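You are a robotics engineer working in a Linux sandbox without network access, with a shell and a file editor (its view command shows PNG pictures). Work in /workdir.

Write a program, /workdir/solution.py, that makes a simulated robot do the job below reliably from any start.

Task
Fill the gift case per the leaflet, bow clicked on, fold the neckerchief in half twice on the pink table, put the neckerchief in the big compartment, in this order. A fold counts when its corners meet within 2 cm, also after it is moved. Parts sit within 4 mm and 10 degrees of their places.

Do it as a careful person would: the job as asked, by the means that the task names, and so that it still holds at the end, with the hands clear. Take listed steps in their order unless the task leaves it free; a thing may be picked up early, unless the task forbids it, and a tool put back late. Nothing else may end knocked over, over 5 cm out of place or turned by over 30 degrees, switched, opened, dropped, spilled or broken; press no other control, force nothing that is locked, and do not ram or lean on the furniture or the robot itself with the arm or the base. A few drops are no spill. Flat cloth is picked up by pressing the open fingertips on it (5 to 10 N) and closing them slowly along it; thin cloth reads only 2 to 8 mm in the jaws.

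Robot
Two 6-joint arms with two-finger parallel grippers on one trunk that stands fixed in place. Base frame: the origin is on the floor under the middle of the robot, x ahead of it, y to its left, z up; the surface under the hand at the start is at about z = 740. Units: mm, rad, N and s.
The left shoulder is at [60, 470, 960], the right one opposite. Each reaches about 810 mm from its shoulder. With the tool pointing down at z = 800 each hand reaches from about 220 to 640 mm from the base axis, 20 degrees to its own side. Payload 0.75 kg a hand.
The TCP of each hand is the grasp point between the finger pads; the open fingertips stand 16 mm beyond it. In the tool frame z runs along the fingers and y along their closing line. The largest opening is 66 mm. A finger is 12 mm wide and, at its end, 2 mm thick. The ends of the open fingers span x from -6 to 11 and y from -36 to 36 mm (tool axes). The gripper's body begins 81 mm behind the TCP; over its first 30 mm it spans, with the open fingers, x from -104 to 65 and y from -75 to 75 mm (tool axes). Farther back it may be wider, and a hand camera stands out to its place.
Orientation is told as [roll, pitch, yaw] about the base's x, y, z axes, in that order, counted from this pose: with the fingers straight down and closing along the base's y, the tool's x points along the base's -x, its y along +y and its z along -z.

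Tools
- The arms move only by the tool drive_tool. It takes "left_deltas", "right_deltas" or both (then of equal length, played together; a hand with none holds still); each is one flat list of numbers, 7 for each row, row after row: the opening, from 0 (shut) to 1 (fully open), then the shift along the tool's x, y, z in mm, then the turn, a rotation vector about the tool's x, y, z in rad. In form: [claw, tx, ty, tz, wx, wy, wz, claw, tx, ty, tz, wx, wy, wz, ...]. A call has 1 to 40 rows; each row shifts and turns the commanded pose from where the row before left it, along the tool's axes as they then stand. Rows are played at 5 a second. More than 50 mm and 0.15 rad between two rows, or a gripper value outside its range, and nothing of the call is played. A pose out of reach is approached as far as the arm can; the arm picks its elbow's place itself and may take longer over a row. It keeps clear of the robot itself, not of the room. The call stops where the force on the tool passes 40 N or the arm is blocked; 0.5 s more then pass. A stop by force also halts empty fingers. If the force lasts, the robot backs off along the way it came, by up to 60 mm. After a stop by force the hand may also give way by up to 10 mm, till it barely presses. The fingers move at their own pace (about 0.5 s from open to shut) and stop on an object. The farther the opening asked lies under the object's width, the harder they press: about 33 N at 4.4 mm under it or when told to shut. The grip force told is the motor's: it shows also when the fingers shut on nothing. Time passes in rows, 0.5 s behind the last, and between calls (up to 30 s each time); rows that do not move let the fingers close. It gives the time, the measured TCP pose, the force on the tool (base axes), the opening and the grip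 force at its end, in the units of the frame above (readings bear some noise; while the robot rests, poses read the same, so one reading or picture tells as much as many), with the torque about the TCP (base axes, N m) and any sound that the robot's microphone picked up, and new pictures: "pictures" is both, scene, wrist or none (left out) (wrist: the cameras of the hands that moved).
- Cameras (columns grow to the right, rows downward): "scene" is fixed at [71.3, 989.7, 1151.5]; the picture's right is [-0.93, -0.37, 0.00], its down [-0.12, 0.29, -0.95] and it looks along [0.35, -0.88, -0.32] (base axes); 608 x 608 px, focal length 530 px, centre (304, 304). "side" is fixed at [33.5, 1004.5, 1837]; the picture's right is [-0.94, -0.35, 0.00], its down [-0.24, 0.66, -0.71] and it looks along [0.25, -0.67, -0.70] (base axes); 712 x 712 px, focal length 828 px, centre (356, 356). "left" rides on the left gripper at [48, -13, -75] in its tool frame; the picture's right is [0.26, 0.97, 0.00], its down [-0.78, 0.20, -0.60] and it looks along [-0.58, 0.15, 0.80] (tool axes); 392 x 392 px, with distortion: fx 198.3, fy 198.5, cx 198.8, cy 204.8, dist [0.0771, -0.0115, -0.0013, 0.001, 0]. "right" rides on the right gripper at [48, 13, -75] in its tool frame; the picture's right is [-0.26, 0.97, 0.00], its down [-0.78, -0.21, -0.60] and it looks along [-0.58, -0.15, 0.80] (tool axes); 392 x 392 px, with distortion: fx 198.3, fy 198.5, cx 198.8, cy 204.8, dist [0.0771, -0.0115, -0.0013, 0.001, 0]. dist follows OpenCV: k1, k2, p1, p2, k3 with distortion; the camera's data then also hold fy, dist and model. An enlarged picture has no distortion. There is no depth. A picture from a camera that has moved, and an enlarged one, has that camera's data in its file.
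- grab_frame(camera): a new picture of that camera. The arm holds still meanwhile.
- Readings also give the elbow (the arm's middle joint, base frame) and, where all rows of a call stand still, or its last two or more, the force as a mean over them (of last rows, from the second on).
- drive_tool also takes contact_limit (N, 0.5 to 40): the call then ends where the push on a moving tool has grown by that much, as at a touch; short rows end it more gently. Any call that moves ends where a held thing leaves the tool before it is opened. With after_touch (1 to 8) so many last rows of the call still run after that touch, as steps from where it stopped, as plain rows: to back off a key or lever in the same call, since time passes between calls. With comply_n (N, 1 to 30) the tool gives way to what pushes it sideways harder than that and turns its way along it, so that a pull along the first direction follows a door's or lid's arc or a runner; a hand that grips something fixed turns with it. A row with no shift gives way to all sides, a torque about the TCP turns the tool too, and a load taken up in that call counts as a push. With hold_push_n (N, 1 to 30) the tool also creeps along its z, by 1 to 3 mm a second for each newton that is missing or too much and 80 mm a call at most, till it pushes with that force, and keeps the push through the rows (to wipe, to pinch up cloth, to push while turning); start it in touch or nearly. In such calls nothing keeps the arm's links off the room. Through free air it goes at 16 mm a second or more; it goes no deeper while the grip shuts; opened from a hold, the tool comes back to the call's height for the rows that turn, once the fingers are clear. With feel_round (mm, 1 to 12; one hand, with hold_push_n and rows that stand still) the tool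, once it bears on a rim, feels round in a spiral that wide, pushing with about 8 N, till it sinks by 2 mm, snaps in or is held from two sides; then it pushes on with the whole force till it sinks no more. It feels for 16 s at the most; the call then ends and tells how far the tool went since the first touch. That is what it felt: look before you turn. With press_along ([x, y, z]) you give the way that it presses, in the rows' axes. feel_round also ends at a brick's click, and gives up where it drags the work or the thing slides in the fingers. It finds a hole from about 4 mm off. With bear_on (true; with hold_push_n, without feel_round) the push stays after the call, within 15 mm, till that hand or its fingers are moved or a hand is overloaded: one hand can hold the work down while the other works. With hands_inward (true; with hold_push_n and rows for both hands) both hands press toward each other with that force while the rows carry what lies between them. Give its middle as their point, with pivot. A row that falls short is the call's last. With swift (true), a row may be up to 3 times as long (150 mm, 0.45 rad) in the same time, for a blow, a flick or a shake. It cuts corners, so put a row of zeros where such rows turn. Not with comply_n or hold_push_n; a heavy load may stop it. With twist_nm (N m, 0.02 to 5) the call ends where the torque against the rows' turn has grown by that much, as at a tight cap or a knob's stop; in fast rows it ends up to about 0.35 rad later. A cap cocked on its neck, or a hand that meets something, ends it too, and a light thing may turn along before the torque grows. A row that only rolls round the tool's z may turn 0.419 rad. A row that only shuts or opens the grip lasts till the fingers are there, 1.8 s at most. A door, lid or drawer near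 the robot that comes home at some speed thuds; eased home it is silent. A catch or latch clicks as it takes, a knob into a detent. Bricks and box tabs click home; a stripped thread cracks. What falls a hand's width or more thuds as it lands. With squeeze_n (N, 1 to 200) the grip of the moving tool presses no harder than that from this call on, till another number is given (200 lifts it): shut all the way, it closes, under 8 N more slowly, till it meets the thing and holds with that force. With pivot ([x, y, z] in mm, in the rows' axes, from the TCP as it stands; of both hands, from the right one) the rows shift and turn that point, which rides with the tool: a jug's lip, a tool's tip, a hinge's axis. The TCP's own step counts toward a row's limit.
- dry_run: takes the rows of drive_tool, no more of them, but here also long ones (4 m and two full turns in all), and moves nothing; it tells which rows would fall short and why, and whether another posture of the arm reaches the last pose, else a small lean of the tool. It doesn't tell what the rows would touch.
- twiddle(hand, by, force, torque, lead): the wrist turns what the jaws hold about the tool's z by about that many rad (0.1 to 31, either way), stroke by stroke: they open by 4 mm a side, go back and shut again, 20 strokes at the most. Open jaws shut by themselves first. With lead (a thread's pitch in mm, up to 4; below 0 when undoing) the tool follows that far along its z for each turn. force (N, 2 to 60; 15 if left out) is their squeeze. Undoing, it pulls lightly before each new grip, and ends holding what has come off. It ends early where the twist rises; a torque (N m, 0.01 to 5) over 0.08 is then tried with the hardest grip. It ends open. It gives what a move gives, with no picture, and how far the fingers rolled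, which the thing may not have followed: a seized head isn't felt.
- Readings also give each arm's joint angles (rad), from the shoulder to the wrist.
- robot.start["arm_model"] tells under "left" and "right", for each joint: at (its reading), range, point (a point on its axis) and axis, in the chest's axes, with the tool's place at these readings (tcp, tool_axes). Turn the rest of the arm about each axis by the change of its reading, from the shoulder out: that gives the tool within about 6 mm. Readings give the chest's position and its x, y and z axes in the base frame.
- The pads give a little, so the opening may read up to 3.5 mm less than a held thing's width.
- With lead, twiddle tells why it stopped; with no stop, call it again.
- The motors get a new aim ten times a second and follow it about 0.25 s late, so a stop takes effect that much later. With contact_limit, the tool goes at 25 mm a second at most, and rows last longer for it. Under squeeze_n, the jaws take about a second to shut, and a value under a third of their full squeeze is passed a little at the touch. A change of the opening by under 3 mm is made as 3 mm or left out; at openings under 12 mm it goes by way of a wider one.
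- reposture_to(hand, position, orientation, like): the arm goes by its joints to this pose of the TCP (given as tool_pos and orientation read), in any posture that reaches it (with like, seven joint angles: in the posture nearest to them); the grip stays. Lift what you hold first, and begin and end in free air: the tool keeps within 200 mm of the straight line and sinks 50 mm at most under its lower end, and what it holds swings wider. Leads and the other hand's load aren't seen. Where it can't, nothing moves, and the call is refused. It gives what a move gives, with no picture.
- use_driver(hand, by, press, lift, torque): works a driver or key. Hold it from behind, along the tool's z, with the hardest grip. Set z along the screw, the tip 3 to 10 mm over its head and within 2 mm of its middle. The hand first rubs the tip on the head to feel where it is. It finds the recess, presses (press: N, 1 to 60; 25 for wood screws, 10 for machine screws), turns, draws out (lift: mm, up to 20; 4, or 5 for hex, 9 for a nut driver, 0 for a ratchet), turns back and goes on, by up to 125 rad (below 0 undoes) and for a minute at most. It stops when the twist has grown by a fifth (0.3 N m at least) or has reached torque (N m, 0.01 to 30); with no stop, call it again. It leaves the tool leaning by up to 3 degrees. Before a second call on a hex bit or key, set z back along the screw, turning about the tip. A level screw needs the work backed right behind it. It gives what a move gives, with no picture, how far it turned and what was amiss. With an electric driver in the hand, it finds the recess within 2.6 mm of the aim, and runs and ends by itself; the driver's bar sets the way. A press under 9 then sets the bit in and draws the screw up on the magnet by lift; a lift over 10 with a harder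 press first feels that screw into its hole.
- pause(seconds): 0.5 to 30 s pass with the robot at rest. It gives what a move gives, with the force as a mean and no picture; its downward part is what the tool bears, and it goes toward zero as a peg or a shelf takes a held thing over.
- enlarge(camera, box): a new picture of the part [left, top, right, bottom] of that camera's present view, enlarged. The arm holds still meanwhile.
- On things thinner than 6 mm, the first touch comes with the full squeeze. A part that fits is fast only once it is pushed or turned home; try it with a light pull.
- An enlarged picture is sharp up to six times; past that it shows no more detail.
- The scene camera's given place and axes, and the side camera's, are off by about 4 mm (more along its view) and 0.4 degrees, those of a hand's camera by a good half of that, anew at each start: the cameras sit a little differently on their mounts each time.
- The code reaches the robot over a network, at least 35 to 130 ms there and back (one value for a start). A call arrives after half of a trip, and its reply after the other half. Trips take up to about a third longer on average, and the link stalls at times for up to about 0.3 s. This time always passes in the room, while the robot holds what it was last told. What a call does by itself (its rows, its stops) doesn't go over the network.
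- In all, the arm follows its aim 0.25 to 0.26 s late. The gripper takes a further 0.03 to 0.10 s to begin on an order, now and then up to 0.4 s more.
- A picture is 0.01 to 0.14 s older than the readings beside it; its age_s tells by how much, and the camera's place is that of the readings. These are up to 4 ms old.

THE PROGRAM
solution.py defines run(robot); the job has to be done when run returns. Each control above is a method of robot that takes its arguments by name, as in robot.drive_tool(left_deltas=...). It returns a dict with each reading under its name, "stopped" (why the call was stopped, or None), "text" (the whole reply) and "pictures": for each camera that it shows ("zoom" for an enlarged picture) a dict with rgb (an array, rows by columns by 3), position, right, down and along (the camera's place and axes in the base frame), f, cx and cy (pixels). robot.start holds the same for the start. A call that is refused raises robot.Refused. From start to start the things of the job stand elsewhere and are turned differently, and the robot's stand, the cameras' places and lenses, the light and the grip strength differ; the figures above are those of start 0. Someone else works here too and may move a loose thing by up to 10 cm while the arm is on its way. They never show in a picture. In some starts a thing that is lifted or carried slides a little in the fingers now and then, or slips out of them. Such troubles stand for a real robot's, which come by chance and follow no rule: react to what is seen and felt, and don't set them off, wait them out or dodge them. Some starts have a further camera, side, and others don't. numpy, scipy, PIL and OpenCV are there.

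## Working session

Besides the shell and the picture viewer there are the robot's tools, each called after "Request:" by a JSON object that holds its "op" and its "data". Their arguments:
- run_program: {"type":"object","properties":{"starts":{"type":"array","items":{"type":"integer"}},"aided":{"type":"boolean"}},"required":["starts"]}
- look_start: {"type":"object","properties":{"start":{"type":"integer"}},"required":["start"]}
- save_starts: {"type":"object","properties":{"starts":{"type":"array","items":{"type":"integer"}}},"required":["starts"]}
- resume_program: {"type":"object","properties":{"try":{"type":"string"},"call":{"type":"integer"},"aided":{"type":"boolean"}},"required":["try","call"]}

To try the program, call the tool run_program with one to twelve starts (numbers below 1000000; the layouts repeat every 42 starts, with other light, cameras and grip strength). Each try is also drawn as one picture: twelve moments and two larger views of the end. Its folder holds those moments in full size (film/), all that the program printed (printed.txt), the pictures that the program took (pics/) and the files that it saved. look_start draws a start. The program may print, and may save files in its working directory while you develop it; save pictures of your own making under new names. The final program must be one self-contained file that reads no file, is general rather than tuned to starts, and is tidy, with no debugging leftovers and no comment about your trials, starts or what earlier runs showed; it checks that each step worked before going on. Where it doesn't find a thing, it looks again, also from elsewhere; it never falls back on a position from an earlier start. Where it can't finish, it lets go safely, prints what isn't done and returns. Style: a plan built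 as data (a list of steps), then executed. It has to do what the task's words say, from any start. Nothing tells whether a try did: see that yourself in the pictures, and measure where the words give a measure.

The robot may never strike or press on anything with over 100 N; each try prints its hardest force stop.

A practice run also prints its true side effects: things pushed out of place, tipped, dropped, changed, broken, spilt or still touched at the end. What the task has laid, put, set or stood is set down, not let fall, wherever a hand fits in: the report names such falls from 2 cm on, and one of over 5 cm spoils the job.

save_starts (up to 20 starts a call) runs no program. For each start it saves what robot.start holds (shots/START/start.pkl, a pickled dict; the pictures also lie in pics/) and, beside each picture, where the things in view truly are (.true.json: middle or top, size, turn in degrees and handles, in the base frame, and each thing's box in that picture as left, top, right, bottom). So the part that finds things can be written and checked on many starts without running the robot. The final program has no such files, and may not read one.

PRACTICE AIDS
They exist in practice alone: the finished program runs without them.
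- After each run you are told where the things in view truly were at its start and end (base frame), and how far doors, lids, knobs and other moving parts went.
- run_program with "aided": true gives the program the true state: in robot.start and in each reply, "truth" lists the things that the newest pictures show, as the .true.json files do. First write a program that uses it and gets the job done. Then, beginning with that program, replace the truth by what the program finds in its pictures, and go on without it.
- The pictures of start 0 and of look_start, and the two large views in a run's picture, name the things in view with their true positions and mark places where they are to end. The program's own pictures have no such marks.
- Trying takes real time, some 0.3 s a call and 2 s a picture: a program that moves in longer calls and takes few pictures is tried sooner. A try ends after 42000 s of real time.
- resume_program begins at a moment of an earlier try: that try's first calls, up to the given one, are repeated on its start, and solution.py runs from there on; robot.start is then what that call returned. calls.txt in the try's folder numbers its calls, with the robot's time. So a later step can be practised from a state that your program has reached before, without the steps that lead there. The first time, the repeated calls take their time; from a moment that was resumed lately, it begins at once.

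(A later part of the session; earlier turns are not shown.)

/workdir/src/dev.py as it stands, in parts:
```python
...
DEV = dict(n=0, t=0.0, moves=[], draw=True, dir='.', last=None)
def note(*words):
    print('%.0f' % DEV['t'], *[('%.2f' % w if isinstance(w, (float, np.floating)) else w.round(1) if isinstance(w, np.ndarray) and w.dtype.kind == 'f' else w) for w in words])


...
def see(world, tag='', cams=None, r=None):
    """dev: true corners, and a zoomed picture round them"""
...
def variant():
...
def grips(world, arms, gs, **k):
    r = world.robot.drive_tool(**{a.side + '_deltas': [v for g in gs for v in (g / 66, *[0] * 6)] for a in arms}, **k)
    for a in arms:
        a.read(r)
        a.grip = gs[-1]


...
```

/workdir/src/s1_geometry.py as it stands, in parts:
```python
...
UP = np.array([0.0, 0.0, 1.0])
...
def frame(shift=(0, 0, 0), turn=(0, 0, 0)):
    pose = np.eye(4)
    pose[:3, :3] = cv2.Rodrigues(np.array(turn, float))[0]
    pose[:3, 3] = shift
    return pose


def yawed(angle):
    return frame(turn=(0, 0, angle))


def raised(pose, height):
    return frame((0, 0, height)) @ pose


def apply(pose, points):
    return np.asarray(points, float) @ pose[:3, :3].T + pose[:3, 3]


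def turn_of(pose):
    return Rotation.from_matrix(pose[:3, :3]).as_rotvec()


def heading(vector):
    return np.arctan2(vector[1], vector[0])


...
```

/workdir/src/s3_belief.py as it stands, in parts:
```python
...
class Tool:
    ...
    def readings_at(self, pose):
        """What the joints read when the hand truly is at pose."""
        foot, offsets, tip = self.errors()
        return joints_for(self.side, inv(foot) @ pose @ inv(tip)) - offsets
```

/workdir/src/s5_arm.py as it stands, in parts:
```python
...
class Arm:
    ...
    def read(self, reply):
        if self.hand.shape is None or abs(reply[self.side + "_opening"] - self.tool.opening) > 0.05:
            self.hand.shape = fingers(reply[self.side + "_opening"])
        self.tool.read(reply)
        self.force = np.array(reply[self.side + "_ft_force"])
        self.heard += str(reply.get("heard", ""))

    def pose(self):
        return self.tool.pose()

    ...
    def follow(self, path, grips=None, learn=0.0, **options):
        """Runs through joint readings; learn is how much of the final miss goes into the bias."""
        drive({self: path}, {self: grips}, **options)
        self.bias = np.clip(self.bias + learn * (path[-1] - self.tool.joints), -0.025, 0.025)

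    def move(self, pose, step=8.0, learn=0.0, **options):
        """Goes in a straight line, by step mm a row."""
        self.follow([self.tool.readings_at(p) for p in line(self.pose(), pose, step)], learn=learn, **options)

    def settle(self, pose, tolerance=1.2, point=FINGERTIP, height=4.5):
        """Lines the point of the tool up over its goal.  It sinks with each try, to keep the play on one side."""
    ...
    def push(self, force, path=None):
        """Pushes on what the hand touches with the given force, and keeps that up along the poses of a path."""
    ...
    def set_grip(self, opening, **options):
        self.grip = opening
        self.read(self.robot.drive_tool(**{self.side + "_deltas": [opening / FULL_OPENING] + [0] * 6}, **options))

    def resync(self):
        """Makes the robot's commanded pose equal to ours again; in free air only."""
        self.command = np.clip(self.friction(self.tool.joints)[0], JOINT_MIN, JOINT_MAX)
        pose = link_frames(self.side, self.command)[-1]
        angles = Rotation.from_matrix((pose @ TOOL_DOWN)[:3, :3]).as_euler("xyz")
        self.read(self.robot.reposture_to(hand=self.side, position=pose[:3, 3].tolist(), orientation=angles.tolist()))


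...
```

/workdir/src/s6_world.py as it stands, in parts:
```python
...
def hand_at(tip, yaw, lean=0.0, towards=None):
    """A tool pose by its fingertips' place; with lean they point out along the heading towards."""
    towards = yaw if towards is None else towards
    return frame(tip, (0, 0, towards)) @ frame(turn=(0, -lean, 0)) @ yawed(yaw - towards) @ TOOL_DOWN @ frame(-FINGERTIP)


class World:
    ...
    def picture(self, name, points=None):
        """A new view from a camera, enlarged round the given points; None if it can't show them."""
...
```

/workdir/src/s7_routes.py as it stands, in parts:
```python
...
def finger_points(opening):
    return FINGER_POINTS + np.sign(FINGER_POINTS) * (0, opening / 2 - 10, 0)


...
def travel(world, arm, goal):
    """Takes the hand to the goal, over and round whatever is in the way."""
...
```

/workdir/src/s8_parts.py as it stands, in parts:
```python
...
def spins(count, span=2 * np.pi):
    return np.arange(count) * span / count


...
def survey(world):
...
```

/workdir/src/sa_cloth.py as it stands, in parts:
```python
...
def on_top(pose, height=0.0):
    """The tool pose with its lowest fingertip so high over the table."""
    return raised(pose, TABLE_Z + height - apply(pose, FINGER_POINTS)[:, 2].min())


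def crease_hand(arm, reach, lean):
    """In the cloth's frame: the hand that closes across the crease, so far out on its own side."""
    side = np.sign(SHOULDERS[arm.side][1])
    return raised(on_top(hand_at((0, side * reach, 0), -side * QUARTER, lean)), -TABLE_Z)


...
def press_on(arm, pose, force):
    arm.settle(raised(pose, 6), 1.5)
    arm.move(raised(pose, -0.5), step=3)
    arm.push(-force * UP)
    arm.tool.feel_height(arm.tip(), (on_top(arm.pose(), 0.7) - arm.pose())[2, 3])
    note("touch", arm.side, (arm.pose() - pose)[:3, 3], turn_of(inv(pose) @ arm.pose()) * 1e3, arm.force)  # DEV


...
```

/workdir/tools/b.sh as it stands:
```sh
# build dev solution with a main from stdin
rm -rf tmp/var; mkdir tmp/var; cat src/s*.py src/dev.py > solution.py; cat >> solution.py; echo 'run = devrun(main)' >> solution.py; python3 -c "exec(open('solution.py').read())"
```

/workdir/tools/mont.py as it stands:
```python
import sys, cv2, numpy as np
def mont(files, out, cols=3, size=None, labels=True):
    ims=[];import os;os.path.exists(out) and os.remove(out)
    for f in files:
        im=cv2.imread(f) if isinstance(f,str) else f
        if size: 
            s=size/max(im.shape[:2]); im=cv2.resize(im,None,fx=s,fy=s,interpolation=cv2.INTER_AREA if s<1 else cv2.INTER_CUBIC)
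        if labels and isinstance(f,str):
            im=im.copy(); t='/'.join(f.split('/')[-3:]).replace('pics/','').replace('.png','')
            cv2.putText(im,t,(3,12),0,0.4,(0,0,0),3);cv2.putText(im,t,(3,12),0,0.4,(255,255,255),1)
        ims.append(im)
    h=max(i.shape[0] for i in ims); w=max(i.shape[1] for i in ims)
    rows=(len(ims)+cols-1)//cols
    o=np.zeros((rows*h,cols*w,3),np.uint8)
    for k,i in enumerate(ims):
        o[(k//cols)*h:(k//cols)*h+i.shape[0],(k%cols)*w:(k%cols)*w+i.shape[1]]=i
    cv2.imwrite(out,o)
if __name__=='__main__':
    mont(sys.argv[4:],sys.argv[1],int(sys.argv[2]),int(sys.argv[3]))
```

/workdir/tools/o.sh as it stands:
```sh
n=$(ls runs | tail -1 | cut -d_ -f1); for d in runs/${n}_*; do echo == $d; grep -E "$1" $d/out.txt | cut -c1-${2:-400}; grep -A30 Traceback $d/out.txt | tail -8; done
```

View /workdir/tmp/m.png

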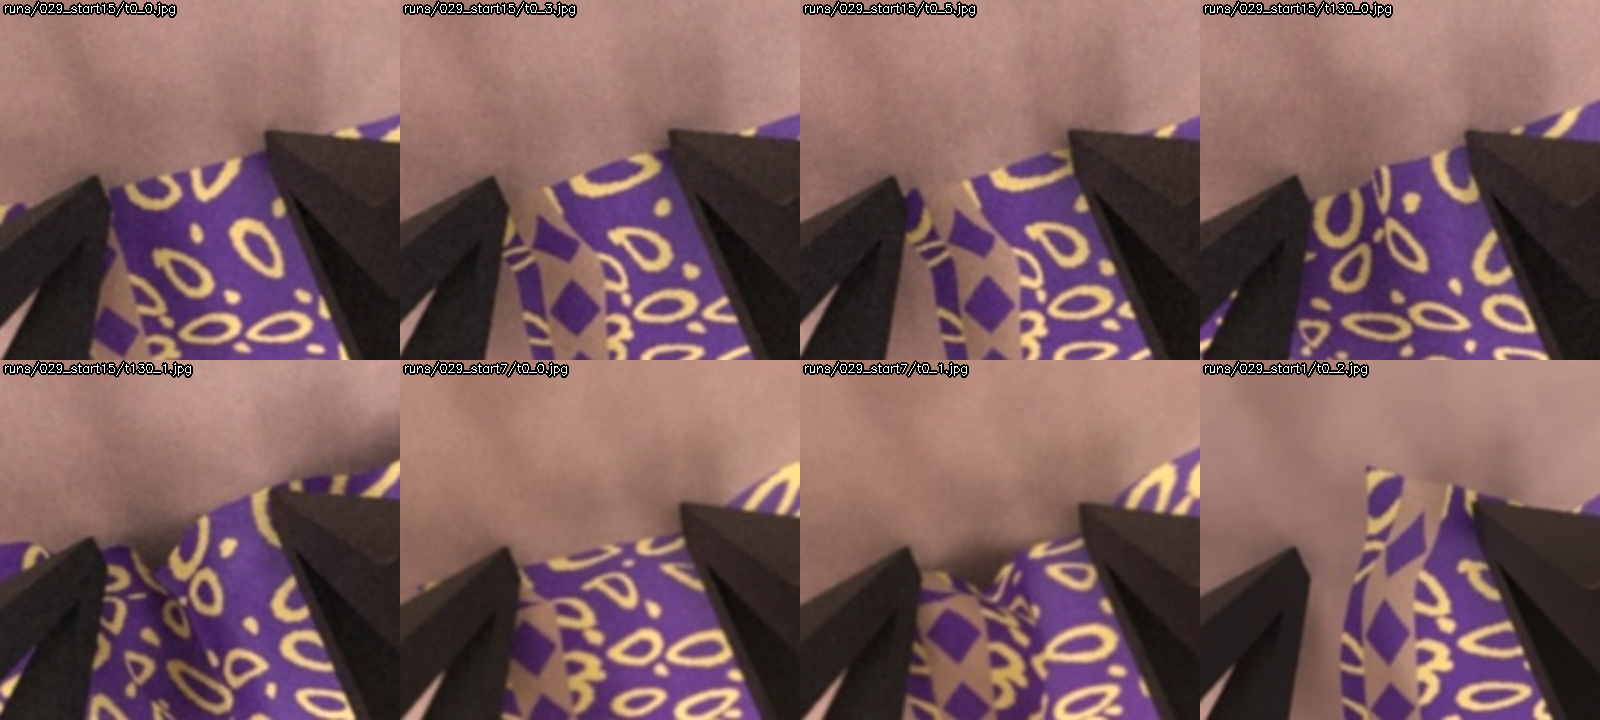

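```bash
cd /workdir && cat > tmp/main4.py <<'E'
def main(robot):
    v = variant()
    world = World(robot); DEV['draw'] = False
    survey(world)
    R = world.arms['right']
    cloth = next(n for n in world.things if n.name == 'neckerchief')
    cloth.anchor = cloth.anchor @ yawed(min(spins(4), key=lambda a: abs(turn_of(cloth.pose() @ yawed(a))[2])))
    def look(tag):
        view = world.picture('right'); t = [t for t in DEV['truth'] if t['name'] == 'neckerchief'][0]
        c = np.array(t['own_corners'], float); d = c - DEV['corners']; DEV['corners'] = c; DEV['k'] += 1
        cv2.imwrite('t%02d_%s.jpg' % (DEV['k'], tag), np.uint8(np.clip(view.rgb[70:270, 90:310, ::-1], 0, 255)))
        note('TEST', tag, 'top', int(t['top_z'] - 740), 'op', R.tool.opening, 'F', int(R.force[2]), 'moved', d[1:3, :2].astype(int).tolist())
        return int(t['top_z'] - 740)
    c = see(world); M = cloth.pose() @ inv(frame((*c.mean(0)[:2], 740), (0, 0, heading(c[2] - c[1] + c[3] - c[0]))))
    R.grip = 66; travel(world, R, raised(cloth.pose() @ crease_hand(R, 160, 0), 30))
    def E(x, y=0):
        c = DEV['corners']; return M @ frame((*((c[1] + c[2]) / 2)[:2], 740), (0, 0, heading(c[2] - c[1]))) @ frame((x, y, 0))
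    def low(P, op): return raised(P, 740 - apply(P, finger_points(op))[:, 2].min())
    def down(P, op, f=4):
        R.move(raised(R.pose(), 25), step=15); R.grip = op; travel(world, R, raised(P, 20)); R.settle(raised(P, 6), 1.5); R.move(raised(P, -0.5), step=3); R.push(-f * UP)
    P = E(0, -40) @ crease_hand(R, 0, 0); R.move(raised(P, 20)); press_on(R, P, 4)
    shut = lambda op, n=10: np.linspace(op, 0, n + 1)[1:]
    if v == 0:
        for roll in (0, 30, 55):
            # lower finger at the origin, upper finger over the cloth
            H = frame(turn=(np.radians(roll + 3), 0, 0)) @ frame((0, 33, 0)) @ hand_at((0, 0, 0), 0)
            P = low(E(0, -10) @ H, 66); down(P, 66, 2); d = E(0)[:3, 1]
            R.push(-2 * UP, [frame(d * s) @ P for s in range(3, 31, 3)]); look('push%d' % roll)
            R.move(frame(d * 40 + 8 * UP) @ P, step=2); look('lift%d' % roll)
        P = E(0, 20) @ on_top(hand_at((0, 0, 0), 0), -740); down(P, 66)
        for gs in np.split(shut(66, 12), 3): grips(world, [R], gs); look('straddle')
    if v == 1:
        for x in (0, 110, -110):
            P = E(x, 14) @ crease_hand(R, 0, 0); down(P, 66, 0)
            R.read(robot.drive_tool(right_deltas=[u for g in [66] * 6 + list(shut(66)) for u in (g / 66, *[0] * 6)], hold_push_n=8)); R.grip = 0; look('hold')
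            grips(world, [R], [20, 40, 66]); R.move(raised(R.pose(), 40)); R.resync(); look('off')
    if v == 2:
        for x in (0, 110, -110):
            P = E(x, 14) @ crease_hand(R, 0, 0); down(P, 66)
            grips(world, [R], [0, 0, 0]); look('fast')
            for k in range(3):
                if R.tool.opening > 1: break
                down(P, 30); grips(world, [R], shut(30, 6)); look('again')
            grips(world, [R], [20, 40, 66]); R.move(raised(R.pose(), 40)); look('off')
    if v == 3:
        for x in (0, 110, -110):
            P = E(x, 14) @ crease_hand(R, 0, 0); down(P, 12)
            grips(world, [R], np.linspace(12, 66, 10)[1:]); look('spread')
            for gs in np.split(shut(66, 12), 2): grips(world, [R], gs); look('close')
            grips(world, [R], [20, 40, 66]); R.move(raised(R.pose(), 40)); look('off')
E
sh tools/b.sh < tmp/main4.py
```

```text
(no output)
```

Request:
{"op": "run_program", "data": {"starts": [1,7,23,25], "aided": true}}

```text
start 1: the program ran to its end; ended at 144 s after 76 calls; force stops 0; side effects: wg scarf is still touched; picture: runs/030_start1/film.png
truly, at the start (base frame, mm): long divider middle [415.0, 202.0, 765.0], turned 0.0 degrees; short divider middle [285.0, 333.0, 765.0], turned -90.0 degrees; short divider middle [285.0, 297.0, 765.0], turned -90.0 degrees; short divider middle [285.0, 261.0, 765.0], turned -90.0 degrees; greeting card middle [285.0, 369.0, 767.0], turned 0.0 degrees; soap box middle [642.0, 387.0, 779.0], turned -51.0 degrees; rose water bottle middle [327.0, 462.0, 785.0], turned -22.0 degrees; amber oil bottle middle [364.0, 338.0, 785.0], turned 147.0 degrees; incense box middle [543.0, 365.0, 779.0], turned -153.0 degrees; red bow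 middle [650.0, 154.0, 752.0], turned 178.0 degrees; neckerchief middle [415.0, -256.0, 740.0], its own corners [[257.0, -75.0, 740.0], [234.0, -414.0, 740.0], [573.0, -437.0, 740.0], [596.0, -98.0, 740.0]], 100% lying open; pink table top [580.0, -70.0, 740.0], turned -90.0 degrees; big compartment top [447.0, 45.0, 746.0], turned -90.0 degrees; gift case middle [415.0, 45.0, 765.0], turned -90.0 degrees
truly, at the end (base frame, mm): long divider middle [415.0, 202.0, 765.0], turned 0.0 degrees; short divider middle [285.0, 333.0, 765.0], turned -90.0 degrees; short divider middle [285.0, 297.0, 765.0], turned -90.0 degrees; short divider middle [285.0, 261.0, 765.0], turned -90.0 degrees; greeting card middle [285.0, 369.0, 767.0], turned 0.0 degrees; soap box middle [642.0, 387.0, 779.0], turned -51.0 degrees; rose water bottle middle [327.0, 462.0, 785.0], turned -22.0 degrees; amber oil bottle middle [364.0, 338.0, 785.0], turned 147.0 degrees; incense box middle [543.0, 365.0, 779.0], turned -153.0 degrees; red bow middle [650.0, 154.0, 752.0], turned 178.0 degrees; neckerchief middle [413.0, -280.0, 742.0], its own corners [[256.0, -101.0, 740.0], [254.0, -439.0, 740.0], [560.0, -451.0, 774.0], [595.0, -128.0, 740.0]], 94% lying open; pink table top [580.0, -70.0, 740.0], turned -90.0 degrees; big compartment top [447.0, 45.0, 746.0], turned -90.0 degrees; gift case middle [415.0, 45.0, 765.0], turned -90.0 degrees

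start 7: the program ran to its end; ended at 144 s after 70 calls; force stops 0; side effects: none; picture: runs/030_start7/film.png
truly, at the start (base frame, mm): long divider middle [415.0, 202.0, 765.0], turned 0.0 degrees; short divider middle [285.0, 333.0, 765.0], turned -90.0 degrees; short divider middle [285.0, 297.0, 765.0], turned -90.0 degrees; short divider middle [285.0, 261.0, 765.0], turned -90.0 degrees; greeting card middle [285.0, 369.0, 767.0], turned 0.0 degrees; soap box middle [471.0, 279.0, 779.0], turned 174.0 degrees; rose water bottle middle [379.0, 380.0, 785.0], turned -135.0 degrees; amber oil bottle middle [669.0, 220.0, 785.0], turned -114.0 degrees; incense box middle [470.0, 474.0, 779.0], turned -65.0 degrees; red bow middle [510.0, 358.0, 752.0], turned -21.0 degrees; neckerchief middle [431.0, -298.0, 740.0], its own corners [[276.0, -114.0, 740.0], [247.0, -453.0, 740.0], [586.0, -482.0, 740.0], [615.0, -143.0, 740.0]], 100% lying open; pink table top [580.0, -70.0, 740.0], turned -90.0 degrees; big compartment top [447.0, 45.0, 746.0], turned -90.0 degrees; gift case middle [415.0, 45.0, 765.0], turned -90.0 degrees
truly, at the end (base frame, mm): long divider middle [415.0, 202.0, 765.0], turned 0.0 degrees; short divider middle [285.0, 333.0, 765.0], turned -90.0 degrees; short divider middle [285.0, 297.0, 765.0], turned -90.0 degrees; short divider middle [285.0, 261.0, 765.0], turned -90.0 degrees; greeting card middle [285.0, 369.0, 767.0], turned 0.0 degrees; soap box middle [471.0, 279.0, 779.0], turned 174.0 degrees; rose water bottle middle [379.0, 380.0, 785.0], turned -135.0 degrees; amber oil bottle middle [669.0, 220.0, 785.0], turned -114.0 degrees; incense box middle [470.0, 474.0, 779.0], turned -65.0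 degrees; red bow middle [510.0, 358.0, 752.0], turned -21.0 degrees; neckerchief middle [426.0, -337.0, 742.0], its own corners [[270.0, -162.0, 746.0], [327.0, -482.0, 743.0], [543.0, -524.0, 740.0], [608.0, -191.0, 740.0]], 89% lying open; pink table top [580.0, -70.0, 740.0], turned -90.0 degrees; big compartment top [447.0, 45.0, 746.0], turned -90.0 degrees; gift case middle [415.0, 45.0, 765.0], turned -90.0 degrees

start 23: the program ran to its end; ended at 187 s after 98 calls; force stops 0; side effects: none; picture: runs/030_start23/film.png
truly, at the start (base frame, mm): long divider middle [415.0, 202.0, 765.0], turned 0.0 degrees; short divider middle [285.0, 333.0, 765.0], turned -90.0 degrees; short divider middle [285.0, 297.0, 765.0], turned -90.0 degrees; short divider middle [285.0, 261.0, 765.0], turned -90.0 degrees; greeting card middle [285.0, 369.0, 767.0], turned 0.0 degrees; soap box middle [519.0, 256.0, 779.0], turned 65.0 degrees; rose water bottle middle [562.0, 458.0, 785.0], turned 149.0 degrees; amber oil bottle middle [474.0, 414.0, 785.0], turned -39.0 degrees; incense box middle [657.0, 367.0, 779.0], turned -83.0 degrees; red bow middle [612.0, 234.0, 752.0], turned -30.0 degrees; neckerchief middle [404.0, -264.0, 740.0], its own corners [[224.0, -104.0, 740.0], [244.0, -444.0, 740.0], [584.0, -424.0, 740.0], [564.0, -84.0, 740.0]], 100% lying open; pink table top [580.0, -70.0, 740.0], turned -90.0 degrees; big compartment top [447.0, 45.0, 746.0], turned -90.0 degrees; gift case middle [415.0, 45.0, 765.0], turned -90.0 degrees
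truly, at the end (base frame, mm): long divider middle [415.0, 202.0, 765.0], turned 0.0 degrees; short divider middle [285.0, 333.0, 765.0], turned -90.0 degrees; short divider middle [285.0, 297.0, 765.0], turned -90.0 degrees; short divider middle [285.0, 261.0, 765.0], turned -90.0 degrees; greeting card middle [285.0, 369.0, 767.0], turned 0.0 degrees; soap box middle [519.0, 256.0, 779.0], turned 65.0 degrees; rose water bottle middle [562.0, 458.0, 785.0], turned 149.0 degrees; amber oil bottle middle [474.0, 414.0, 785.0], turned -39.0 degrees; incense box middle [657.0, 367.0, 779.0], turned -83.0 degrees; red bow middle [612.0, 234.0, 752.0], turned -30.0 degrees; neckerchief middle [424.0, -333.0, 743.0], its own corners [[242.0, -194.0, 740.0], [356.0, -498.0, 749.0], [535.0, -495.0, 740.0], [577.0, -165.0, 740.0]], 82% lying open; pink table top [580.0, -70.0, 740.0], turned -90.0 degrees; big compartment top [447.0, 45.0, 746.0], turned -90.0 degrees; gift case middle [415.0, 45.0, 765.0], turned -90.0 degrees

start 25: the program ran to its end; ended at 159 s after 82 calls; force stops 0; side effects: none; picture: runs/030_start25/film.png
truly, at the start (base frame, mm): long divider middle [415.0, 202.0, 765.0], turned 0.0 degrees; short divider middle [285.0, 333.0, 765.0], turned -90.0 degrees; short divider middle [285.0, 297.0, 765.0], turned -90.0 degrees; short divider middle [285.0, 261.0, 765.0], turned -90.0 degrees; greeting card middle [285.0, 369.0, 767.0], turned 0.0 degrees; soap box middle [406.0, 509.0, 779.0], turned -132.0 degrees; rose water bottle middle [467.0, 264.0, 785.0], turned 103.0 degrees; amber oil bottle middle [514.0, 431.0, 785.0], turned 120.0 degrees; incense box middle [260.0, 414.0, 779.0], turned 17.0 degrees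; red bow middle [434.0, 408.0, 752.0], turned 46.0 degrees; neckerchief middle [414.0, -252.0, 740.0], its own corners [[250.0, -76.0, 740.0], [238.0, -416.0, 740.0], [578.0, -428.0, 740.0], [590.0, -88.0, 740.0]], 100% lying open; pink table top [580.0, -70.0, 740.0], turned -90.0 degrees; big compartment top [447.0, 45.0, 746.0], turned -90.0 degrees; gift case middle [415.0, 45.0, 765.0], turned -90.0 degrees; gift case leaflet middle [717.0, 114.0, 873.0], turned -94.0 degrees
truly, at the end (base frame, mm): long divider middle [415.0, 202.0, 765.0], turned 0.0 degrees; short divider middle [285.0, 333.0, 765.0], turned -90.0 degrees; short divider middle [285.0, 297.0, 765.0], turned -90.0 degrees; short divider middle [285.0, 261.0, 765.0], turned -90.0 degrees; greeting card middle [285.0, 369.0, 767.0], turned 0.0 degrees; soap box middle [406.0, 509.0, 779.0], turned -132.0 degrees; rose water bottle middle [467.0, 264.0, 785.0], turned 103.0 degrees; amber oil bottle middle [514.0, 431.0, 785.0], turned 120.0 degrees; incense box middle [260.0, 414.0, 779.0], turned 17.0 degrees; red bow middle [434.0, 408.0, 752.0], turned 46.0 degrees; neckerchief middle [387.0, -263.0, 740.0], its own corners [[267.0, -61.0, 740.0], [189.0, -389.0, 740.0], [465.0, -446.0, 742.0], [595.0, -151.0, 740.0]], 96% lying open; pink table top [580.0, -70.0, 740.0], turned -90.0 degrees; big compartment top [447.0, 45.0, 746.0], turned -90.0 degrees; gift case middle [415.0, 45.0, 765.0], turned -90.0 degrees; gift case leaflet middle [717.0, 114.0, 873.0], turned -94.0 degrees
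```

```bash
cd /workdir && sh tools/o.sh 'VARI|TEST|STOP|real' 135 | tr -s ' '
```

```text
== runs/030_start1
0 VARIANT 0
94 TEST push0 top 0 op 66.00 F 17 moved [[0, 0], [0, 0]]
99 TEST lift0 top 0 op 66.00 F -1 moved [[0, 0], [0, 0]]
111 TEST push30 top 3 op 65.80 F 0 moved [[4, 0], [-2, 0]]
114 TEST lift30 top 2 op 66.00 F -2 moved [[-1, 0], [0, 0]]
124 TEST push55 top 2 op 65.80 F -1 moved [[0, 0], [0, 0]]
128 TEST lift55 top 12 op 66.00 F -2 moved [[-1, 3], [-4, 2]]
138 TEST straddle top 13 op 44.50 F 12 moved [[0, -6], [0, -6]]
138 TEST straddle top 18 op 21.30 F 10 moved [[5, -9], [-3, -9]]
138 TEST straddle top 34 op 1.80 F 12 moved [[13, -13], [-4, -1]]
real 175.12900948524475 cpu 24.51511604
== runs/030_start23
0 VARIANT 2
87 TEST fast top 16 op 0.00 F 11 moved [[37, -11], [-38, -25]]
102 TEST again top 19 op 2.20 F 7 moved [[20, -5], [0, -2]]
113 TEST off top 15 op 65.50 F -2 moved [[-34, 9], [-15, -9]]
122 TEST fast top 17 op 0.00 F 5 moved [[40, -26], [24, 2]]
132 TEST again top 20 op 0.00 F 8 moved [[19, -14], [-17, -5]]
148 TEST again top 24 op 2.00 F 11 moved [[16, -9], [-8, 1]]
159 TEST off top 18 op 66.10 F -1 moved [[-3, 1], [28, -2]]
167 TEST fast top 18 op 0.00 F 8 moved [[-2, 3], [-31, -31]]
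176 TEST again top 18 op 3.10 F 12 moved [[3, 3], [-8, -7]]
187 TEST off top 18 op 66.10 F -2 moved [[16, -5], [16, 7]]
real 280.5751647949219 cpu 23.462342948
== runs/030_start25
0 VARIANT 3
91 TEST spread top 0 op 65.80 F 3 moved [[-26, 13], [-32, -17]]
91 TEST close top 0 op 33.50 F 1 moved [[15, -8], [18, 9]]
91 TEST close top 0 op 0.00 F 0 moved [[17, -11], [10, 5]]
104 TEST off top 0 op 65.80 F -2 moved [[-35, 19], [-37, -18]]
112 TEST spread top 0 op 65.40 F 4 moved [[-21, 14], [-23, 2]]
112 TEST close top 0 op 32.80 F 2 moved [[13, -10], [-17, 2]]
112 TEST close top 2 op 1.70 F 2 moved [[14, -13], [-18, 3]]
127 TEST off top 6 op 65.60 F -1 moved [[-26, 23], [-14, -4]]
131 STOP None ["right hand out of reach, approached as far as the arm can: row 10 (row 10: the arm would meet the robot's body; short b
147 TEST spread top 6 op 64.80 F -3 moved [[0, 0], [0, 0]]
147 TEST close top 6 op 32.80 F 0 moved [[0, 0], [0, 0]]
147 TEST close top 6 op 0.00 F 0 moved [[0, 0], [0, 0]]
159 TEST off top 6 op 66.00 F -3 moved [[0, 0], [0, 0]]
real 200.25181603431702 cpu 26.372650897
== runs/030_start7
0 VARIANT 1
91 TEST hold top 0 op 0.00 F 7 moved [[57, -28], [1, -5]]
100 TEST off top 0 op 65.90 F 0 moved [[-40, 17], [-30, -13]]
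109 TEST hold top 11 op 0.00 F 8 moved [[40, -35], [32, 0]]
123 TEST off top 18 op 65.40 F -1 moved [[-21, 15], [-32, -9]]
133 TEST hold top 21 op 1.80 F 12 moved [[32, 13], [-34, -19]]
143 TEST off top 18 op 65.60 F 0 moved [[12, -11], [20, 4]]
real 205.73399829864502 cpu 26.496498608
```

```bash
cd /workdir && python3 tools/mont.py tmp/m.png 4 380 runs/030_start1/t*.jpg runs/030_start23/t0[234]*.jpg
```

```text
(no output)
```

View /workdir/tmp/m.png

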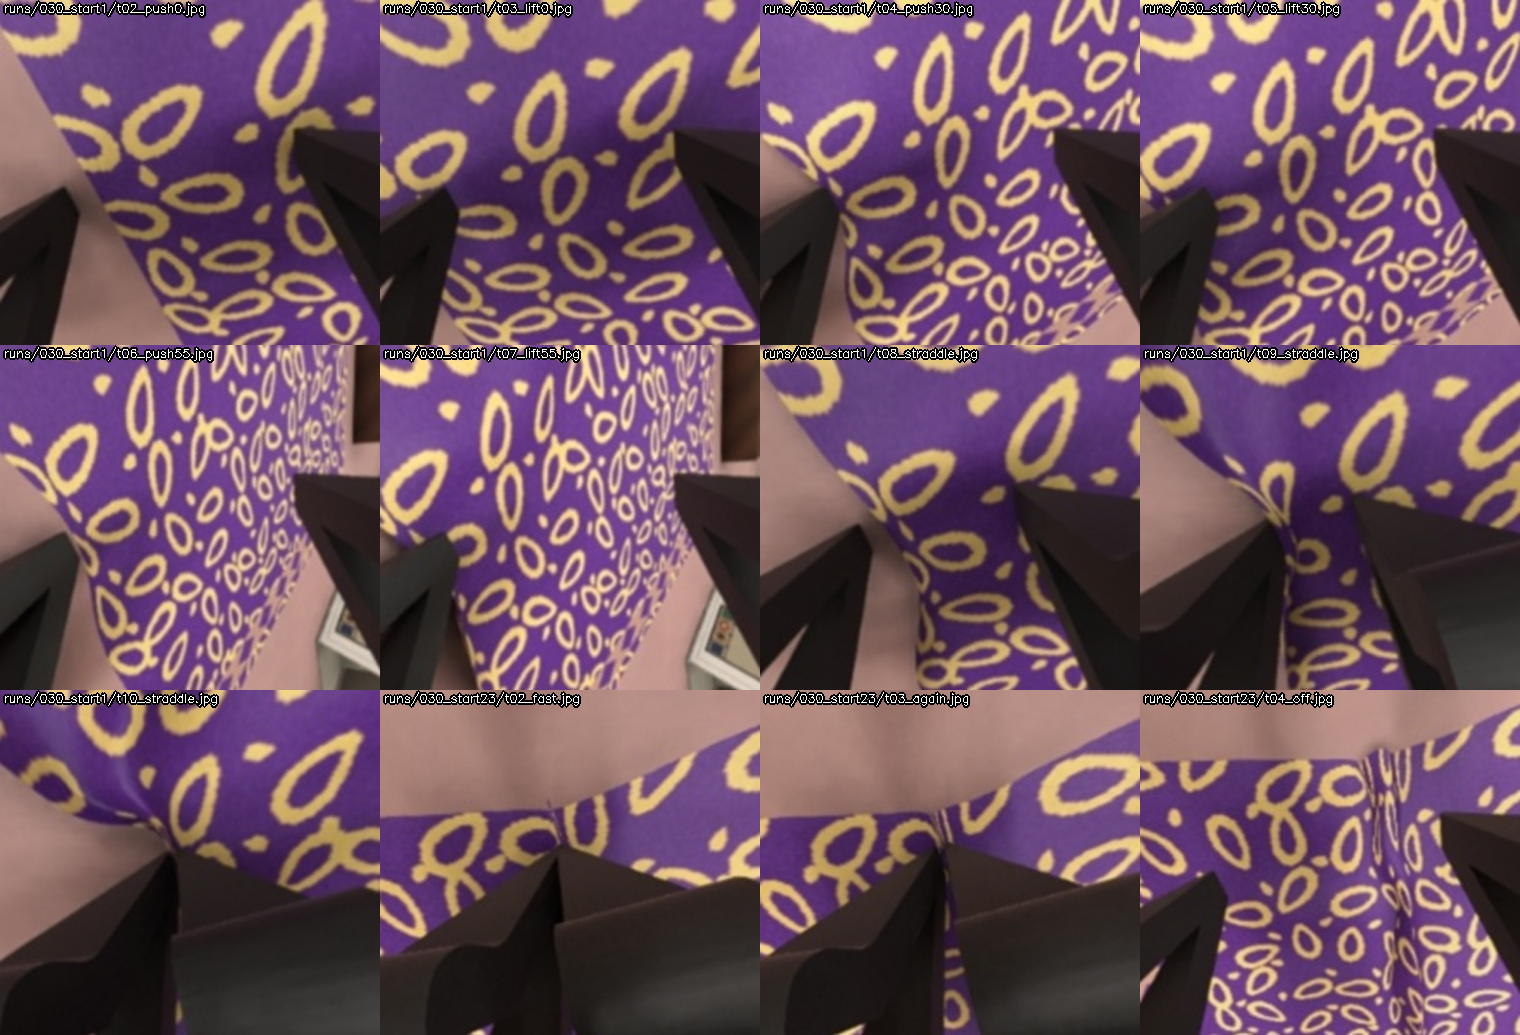

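```bash
cd /workdir && python3 - <<'E'
s=open('tmp/main4.py').read()
s=s[:s.index('    def E(x')]+'''    def E(side, x, y=0):
        c = DEV['corners']; a, b = c[side], c[side + 1]; return M @ frame((*((a + b) / 2)[:2], 740), (0, 0, heading(b - a))) @ frame((x, y, 0))
    def H(roll, op, y, z=0):
        h = frame((0, y, 0), (np.radians(roll), 0, 0)) @ frame((0, op / 2, 0)) @ hand_at((0, 0, 0), 0)
        return raised(h, z)
    P = E(1, 0, -40) @ crease_hand(R, 0, 0); R.move(raised(P, 20)); press_on(R, P, 2)
    # roll, opening, push before closing, travel of the outer finger while closing
    T = [(1.5, 60, 0, 30), (5, 40, 0, 40), (15, 20, 40, 0), (30, 20, 40, 0), (42, 20, 40, 0), (1.5, 36, 0, 18)]
    for k, (side, x) in enumerate(((1, 0), (0, 0), (1, 105), (0, -105), (1, -105), (0, 105))):
        roll, op, pre, adv = T[(k + 2 * v) % 6]; B = E(side, x, -8); tag = 'r%d_%d' % (roll, op)
        R.move(raised(R.pose(), 25), step=15); R.grip = op; travel(world, R, B @ H(roll, op, 0, 20)); R.settle(B @ H(roll, op, 0, 6), 1.5)
        R.move(B @ H(roll, op, 0, -2), step=2); z = (R.pose() - B @ H(roll, op, 0))[2, 3]; note('TEST z', z, R.force); z -= 0.6
        if pre:
            for ys in np.split(np.linspace(0, pre, 11)[1:], 2):
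                R.follow([R.tool.readings_at(B @ H(roll, op, y, z)) for y in ys]); look(tag + 'push')
        n = op // 4; ops = np.linspace(op, 0, n + 1)[1:]
        R.follow([R.tool.readings_at(B @ H(roll, o, pre + adv * (1 - o / op), z)) for o in ops], ops); look(tag + 'shut')
        try:
            R.move(B @ H(roll, 0, pre + adv - 25, 40)); look(tag + 'lift')
            R.move(B @ H(roll, 0, -5, 5))
        except Trouble: pass
        R.set_grip(20); R.move(frame(-20 * B[:3, 1] + 30 * UP) @ R.pose()); look(tag + 'off')
'''
open('tmp/main5.py','w').write(s.replace(", 'moved', d[1:3, :2].astype(int).tolist()", ", int(norm(d,axis=1).max())"))
E
sh tools/b.sh < tmp/main5.py
```

```text
(no output)
```

Request:
{"op": "run_program", "data": {"starts": [0,7,15], "aided": true}}

```text
start 0: the program ran to its end; ended at 436 s after 154 calls; force stops 0; side effects: none; picture: runs/031_start0/film.png
truly, at the start (base frame, mm): long divider middle [478.0, 289.0, 759.0], turned 167.0 degrees; short divider middle [285.0, 333.0, 765.0], turned -90.0 degrees; short divider middle [285.0, 297.0, 765.0], turned -90.0 degrees; short divider middle [285.0, 261.0, 765.0], turned -90.0 degrees; greeting card middle [285.0, 369.0, 767.0], turned 0.0 degrees; soap box middle [436.0, 408.0, 779.0], turned 125.0 degrees; rose water bottle middle [622.0, 142.0, 785.0], turned 11.0 degrees; amber oil bottle middle [340.0, 460.0, 785.0], turned 117.0 degrees; incense box middle [641.0, 432.0, 779.0], turned -112.0 degrees; red bow middle [688.0, 268.0, 752.0], turned 171.0 degrees; neckerchief middle [443.0, -317.0, 740.0], its own corners [[266.0, -155.0, 740.0], [281.0, -494.0, 740.0], [620.0, -479.0, 740.0], [605.0, -140.0, 740.0]], 100% lying open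; pink table top [580.0, -70.0, 740.0], turned -90.0 degrees; big compartment top [447.0, 45.0, 746.0], turned -90.0 degrees; gift case middle [415.0, 45.0, 765.0], turned -90.0 degrees
truly, at the end (base frame, mm): long divider middle [478.0, 289.0, 759.0], turned 167.0 degrees; short divider middle [285.0, 333.0, 765.0], turned -90.0 degrees; short divider middle [285.0, 297.0, 765.0], turned -90.0 degrees; short divider middle [285.0, 261.0, 765.0], turned -90.0 degrees; greeting card middle [285.0, 369.0, 767.0], turned 0.0 degrees; soap box middle [436.0, 408.0, 779.0], turned 125.0 degrees; rose water bottle middle [622.0, 142.0, 785.0], turned 11.0 degrees; amber oil bottle middle [340.0, 460.0, 785.0], turned 117.0 degrees; incense box middle [641.0, 432.0, 779.0], turned -112.0 degrees; red bow middle [688.0, 268.0, 752.0], turned 171.0 degrees; neckerchief middle [442.0, -303.0, 740.0], its own corners [[265.0, -141.0, 740.0], [282.0, -481.0, 740.0], [616.0, -467.0, 740.0], [605.0, -127.0, 740.0]], 100% lying open; big compartment top [447.0, 45.0, 746.0], turned -90.0 degrees; gift case middle [415.0, 45.0, 765.0], turned -90.0 degrees; gift case leaflet middle [770.0, -20.0, 873.0], turned -90.0 degrees

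start 7: the program ran to its end; ended at 135 s after 73 calls; force stops 0; side effects: wg scarf is still touched; picture: runs/031_start7/film.png
truly, at the start (base frame, mm): long divider middle [415.0, 202.0, 765.0], turned 0.0 degrees; short divider middle [285.0, 333.0, 765.0], turned -90.0 degrees; short divider middle [285.0, 297.0, 765.0], turned -90.0 degrees; short divider middle [285.0, 261.0, 765.0], turned -90.0 degrees; greeting card middle [285.0, 369.0, 767.0], turned 0.0 degrees; soap box middle [471.0, 279.0, 779.0], turned 174.0 degrees; rose water bottle middle [379.0, 380.0, 785.0], turned -135.0 degrees; amber oil bottle middle [669.0, 220.0, 785.0], turned -114.0 degrees; incense box middle [470.0, 474.0, 779.0], turned -65.0 degrees; red bow middle [510.0, 358.0, 752.0], turned -21.0 degrees; neckerchief middle [431.0, -298.0, 740.0], its own corners [[276.0, -114.0, 740.0], [247.0, -453.0, 740.0], [586.0, -482.0, 740.0], [615.0, -143.0, 740.0]], 100% lying open; pink table top [580.0, -70.0, 740.0], turned -90.0 degrees; big compartment top [447.0, 45.0, 746.0], turned -90.0 degrees; gift case middle [415.0, 45.0, 765.0], turned -90.0 degrees
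truly, at the end (base frame, mm): long divider middle [415.0, 202.0, 765.0], turned 0.0 degrees; short divider middle [285.0, 333.0, 765.0], turned -90.0 degrees; short divider middle [285.0, 297.0, 765.0], turned -90.0 degrees; short divider middle [285.0, 261.0, 765.0], turned -90.0 degrees; greeting card middle [285.0, 369.0, 767.0], turned 0.0 degrees; soap box middle [471.0, 279.0, 779.0], turned 174.0 degrees; rose water bottle middle [379.0, 380.0, 785.0], turned -135.0 degrees; amber oil bottle middle [669.0, 220.0, 785.0], turned -114.0 degrees; incense box middle [470.0, 474.0, 779.0], turned -65.0 degrees; red bow middle [510.0, 358.0, 752.0], turned -21.0 degrees; neckerchief middle [384.0, -294.0, 741.0], its own corners [[233.0, -114.0, 753.0], [199.0, -438.0, 740.0], [530.0, -481.0, 740.0], [570.0, -143.0, 740.0]], 98% lying open; pink table top [580.0, -70.0, 740.0], turned -90.0 degrees; big compartment top [447.0, 45.0, 746.0], turned -90.0 degrees; gift case middle [415.0, 45.0, 765.0], turned -90.0 degrees; perfume box middle [910.0, -480.0, 802.0], turned -89.0 degrees; perfume box middle [910.0, -558.0, 802.0], turned -92.0 degrees

start 15: the program ran to its end; ended at 117 s after 55 calls; force stops 1, the hardest at 50 N; side effects: none; picture: runs/031_start15/film.png
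truly, at the start (base frame, mm): long divider middle [415.0, 202.0, 765.0], turned 0.0 degrees; short divider middle [285.0, 333.0, 765.0], turned -90.0 degrees; short divider middle [285.0, 297.0, 765.0], turned -90.0 degrees; short divider middle [285.0, 261.0, 765.0], turned -90.0 degrees; greeting card middle [285.0, 369.0, 767.0], turned 0.0 degrees; soap box middle [363.0, 285.0, 779.0], turned -167.0 degrees; rose water bottle middle [553.0, 192.0, 785.0], turned -76.0 degrees; amber oil bottle middle [384.0, 429.0, 785.0], turned -11.0 degrees; incense box middle [482.0, 398.0, 779.0], turned 25.0 degrees; red bow middle [695.0, 371.0, 752.0], turned -23.0 degrees; neckerchief middle [421.0, -315.0, 740.0], its own corners [[247.0, -149.0, 740.0], [255.0, -489.0, 740.0], [595.0, -481.0, 740.0], [587.0, -141.0, 740.0]], 100% lying open; pink table top [580.0, -70.0, 740.0], turned -90.0 degrees; big compartment top [447.0, 45.0, 746.0], turned -90.0 degrees; gift case middle [415.0, 45.0, 765.0], turned -90.0 degrees
truly, at the end (base frame, mm): long divider middle [415.0, 202.0, 765.0], turned 0.0 degrees; short divider middle [285.0, 333.0, 765.0], turned -90.0 degrees; short divider middle [285.0, 297.0, 765.0], turned -90.0 degrees; short divider middle [285.0, 261.0, 765.0], turned -90.0 degrees; greeting card middle [285.0, 369.0, 767.0], turned 0.0 degrees; soap box middle [363.0, 285.0, 779.0], turned -167.0 degrees; rose water bottle middle [553.0, 192.0, 785.0], turned -76.0 degrees; amber oil bottle middle [384.0, 429.0, 785.0], turned -11.0 degrees; incense box middle [482.0, 398.0, 779.0], turned 25.0 degrees; red bow middle [695.0, 371.0, 752.0], turned -23.0 degrees; neckerchief middle [417.0, -372.0, 741.0], its own corners [[238.0, -215.0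, 740.0], [272.0, -552.0, 740.0], [585.0, -528.0, 773.0], [578.0, -195.0, 740.0]], 97% lying open; pink table top [580.0, -70.0, 740.0], turned -90.0 degrees; big compartment top [447.0, 45.0, 746.0], turned -90.0 degrees; gift case middle [415.0, 45.0, 765.0], turned -90.0 degrees
```

```bash
cd /workdir && sh tools/o.sh 'VARI|TEST|STOP|real' 100 | tr -s ' ' | sed 's/^[0-9]* TEST//; s/ top//; s/\.00//' | awk '/^ z|^==/{printf "\n"} {printf "%s;", $0}'
```

```text
== runs/031_start0;0 VARIANT 1;
 z 1.34 [-7.5 0. 12.2]; r15_20push 0 op 19.80 F -2 1; r15_20push 0 op 19.80 F -1 10; r15_20shut 0 op 0 F 6 4; r15_20lift 0 op 0 F -2 1; r15_20off 0 op 20 F -3 0;113 STOP None ["right hand out of reach, approached as far as the arm can: row 37 (row 37: the arm w;115 STOP None ["right hand out of reach, approached as far as the arm can: row 6 (row 6: the arm wou;117 STOP None ["right hand out of reach, approached as far as the arm can: row 7 (row 7: the arm wou;
 z 53.86 [ 0.5 1.9 -0.3];131 STOP None ['right hand out of reach, approached as far as the arm can: row 3 (row 3: joint 6 at ; r30_20push 0 op 20 F -2 0;132 STOP None ['right hand out of reach, approached as far as the arm can: row 1 (row 1: joint 6 at ; r30_20push 0 op 20 F -1 0;133 STOP None ['right hand out of reach, approached as far as the arm can: row 1 (row 1: joint 6 at ; r30_20shut 0 op 20 F -1 0;135 STOP None ['right hand out of reach, approached as far as the arm can: row 1 (row 1: joint 6 at ; r30_20lift 0 op 0 F -2 0;136 STOP None ['right hand out of reach, approached as far as the arm can: row 1 (row 1: joint 6 at ;138 STOP None ['right hand out of reach, approached as far as the arm can: row 1 (row 1: joint 6 at ; r30_20off 0 op 20 F -2 0;139 STOP None ['right hand out of reach, approached as far as the arm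 can: row 3 (row 3: joint 6 at ;140 STOP None ["right hand out of reach, approached as far as the arm can: row 4 (row 4: the arm wou;144 STOP None ['right hand out of reach, approached as far as the arm can: row 12 (row 12: joint 5 a;150 STOP None ['right hand out of reach, approached as far as the arm can: row 9 (row 9: joint 5 at ;161 STOP None ['right hand out of reach, approached as far as the arm can: row 9 (row 9: joint 5 at ;171 STOP None ['right hand out of reach, approached as far as the arm can: row 9 (row 9: joint 5 at ;180 STOP None ['right hand out of reach, approached as far as the arm can: row 9 (row 9: joint 5 at ;190 STOP None ['right hand out of reach, approached as far as the arm can: row 9 (row 9: joint 2, 5 ;
 z 61.55 [ 2.8 0.3 -0.9];237 STOP None ["right hand out of reach, approached as far as the arm can: row 1 (row 1: the arm can; r42_20push 0 op 20 F 0 0;238 STOP None ["right hand out of reach, approached as far as the arm can: row 1 (row 1: the arm wou; r42_20push 0 op 20 F 0 0;239 STOP None ["right hand out of reach, approached as far as the arm can: row 1 (row 1: the arm wou; r42_20shut 0 op 20 F 0 0;240 STOP None ["right hand out of reach, approached as far as the arm can: row 1 (row 1: the arm wou;241 STOP None ['right hand out of reach, approached as far as the arm can: row 2 (row 2: joint 6 at ; r42_20lift 0 op 0 F 0 0;242 STOP None ['right hand out of reach, approached as far as the arm can: row 1 (row 1: joint 6 at ;244 STOP None ["right hand out of reach, approached as far as the arm can: row 2 (row 2: the arm can; r42_20off 0 op 20 F -2 0;251 STOP None ['right hand out of reach, approached as far as the arm can: row 5 (row 5: joint 5 at ;252 STOP None ['right hand out of reach, approached as far as the arm can: row 1 (row 1: joint 2, 5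 ;
 z 28.26 [-4. -3.1 1.2]; r1_36shut 0 op 0 F -1 0;329 STOP None ['right hand out of reach, approached as far as the arm can: row 33 (row 33: joint 2, ; r1_36lift 0 op 0 F 0 0; r1_36off 0 op 20 F 0 0;350 STOP None ['right hand out of reach, approached as far as the arm can: row 13 (row 13: joint 6 a;351 STOP None ['right hand out of reach, approached as far as the arm can: row 1 (row 1: joint 6 at ;353 STOP None ['right hand out of reach, approached as far as the arm can: row 1 (row 1: joint 6 at ;358 STOP None ['right hand out of reach, approached as far as the arm can: row 7 (row 7: joint 6 at ;361 STOP None ['right hand out of reach, approached as far as the arm can: row 2 (row 2: joint 6 at ;367 STOP None ['right hand out of reach, approached as far as the arm can: row 7 (row 7: the arm is ;371 STOP None ['right hand out of reach, approached as far as the arm can: row 4 (row 4: joint 5, 6 ;377 STOP None ['right hand out of reach, approached as far as the arm can: row 5 (row 5: joint 5 at ;
 z 96.51 [ 3.2 3.3 -0.8]; r1_60shut 0 op 0 F 0 0; r1_60lift 0 op 0 F 0 0; r1_60off 0 op 20 F -2 0;436 STOP None ['right hand out of reach, approached as far as the arm can: row 3 (row 3: joint 6 at ;real 275.43808817863464 cpu 22.62525062; File "solution.py", line 1015, in route; ends = [within_reach(arm, lifted(pose)) for pose in (start, goal)]; ~~~~~~~~~~~~^^^^^^^^^^^^^^^^^^^; File "solution.py", line 997, in within_reach; raise Trouble("out of reach");<run_path>.Trouble: out of reach;;real 275.43808817863464 cpu 22.62525062;
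== runs/031_start15;0 VARIANT 0;
 z 0.71 [-9.4 1.1 13.7]; r1_60shut 43 op 1.90 F 12 46; r1_60lift 47 op 1.90 F -2 34; r1_60off 33 op 19.80 F -2 9;
 z 0.66 [-4.3 -3.8 31.8];117 STOP stopped in row 5 (right hand): the force on the tool passed its limit at 50 N (the readings;real 130.9491457939148 cpu 19.688074291; File "solution.py", line 770, in follow; drive({self: path}, {self: grips}, **options); ~~~~~^^^^^^^^^^^^^^^^^^^^^^^^^^^^^^^^^^^^^^^^; File "solution.py", line 832, in drive; raise Trouble("the arm was stopped");<run_path>.Trouble: the arm was stopped;;real 130.9491457939148 cpu 19.688074291;
== runs/031_start7;0 VARIANT 2;
 z 1.95 [-9. 1. 15.7]; r42_20push 0 op 20.20 F -1 2; r42_20push 0 op 20.20 F 0 8; r42_20shut 0 op 0 F 5 2; r42_20lift 0 op 0 F -3 0; r42_20off 0 op 20 F -2 0;
 z 1.35 [-2. -1.9 20.7]; r1_36shut 25 op 1.80 F 13 36; r1_36lift 41 op 1.60 F -2 37;118 STOP None ["right hand out of reach, approached as far as the arm can: row 6 (row 6: the arm wou; r1_36off 17 op 19.50 F -2 8;
 z 0.77 [-5.7 1.2 10. ];135 STOP stopped in row 8 (right hand): the held thing left the tool; the commanded pose is now the ;real 137.12814354896545 cpu 20.185584102; File "solution.py", line 770, in follow; drive({self: path}, {self: grips}, **options); ~~~~~^^^^^^^^^^^^^^^^^^^^^^^^^^^^^^^^^^^^^^^^; File "solution.py", line 832, in drive; raise Trouble("the arm was stopped");<run_path>.Trouble: the arm was stopped;;real 137.12814354896545 cpu 20.185584102;
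```

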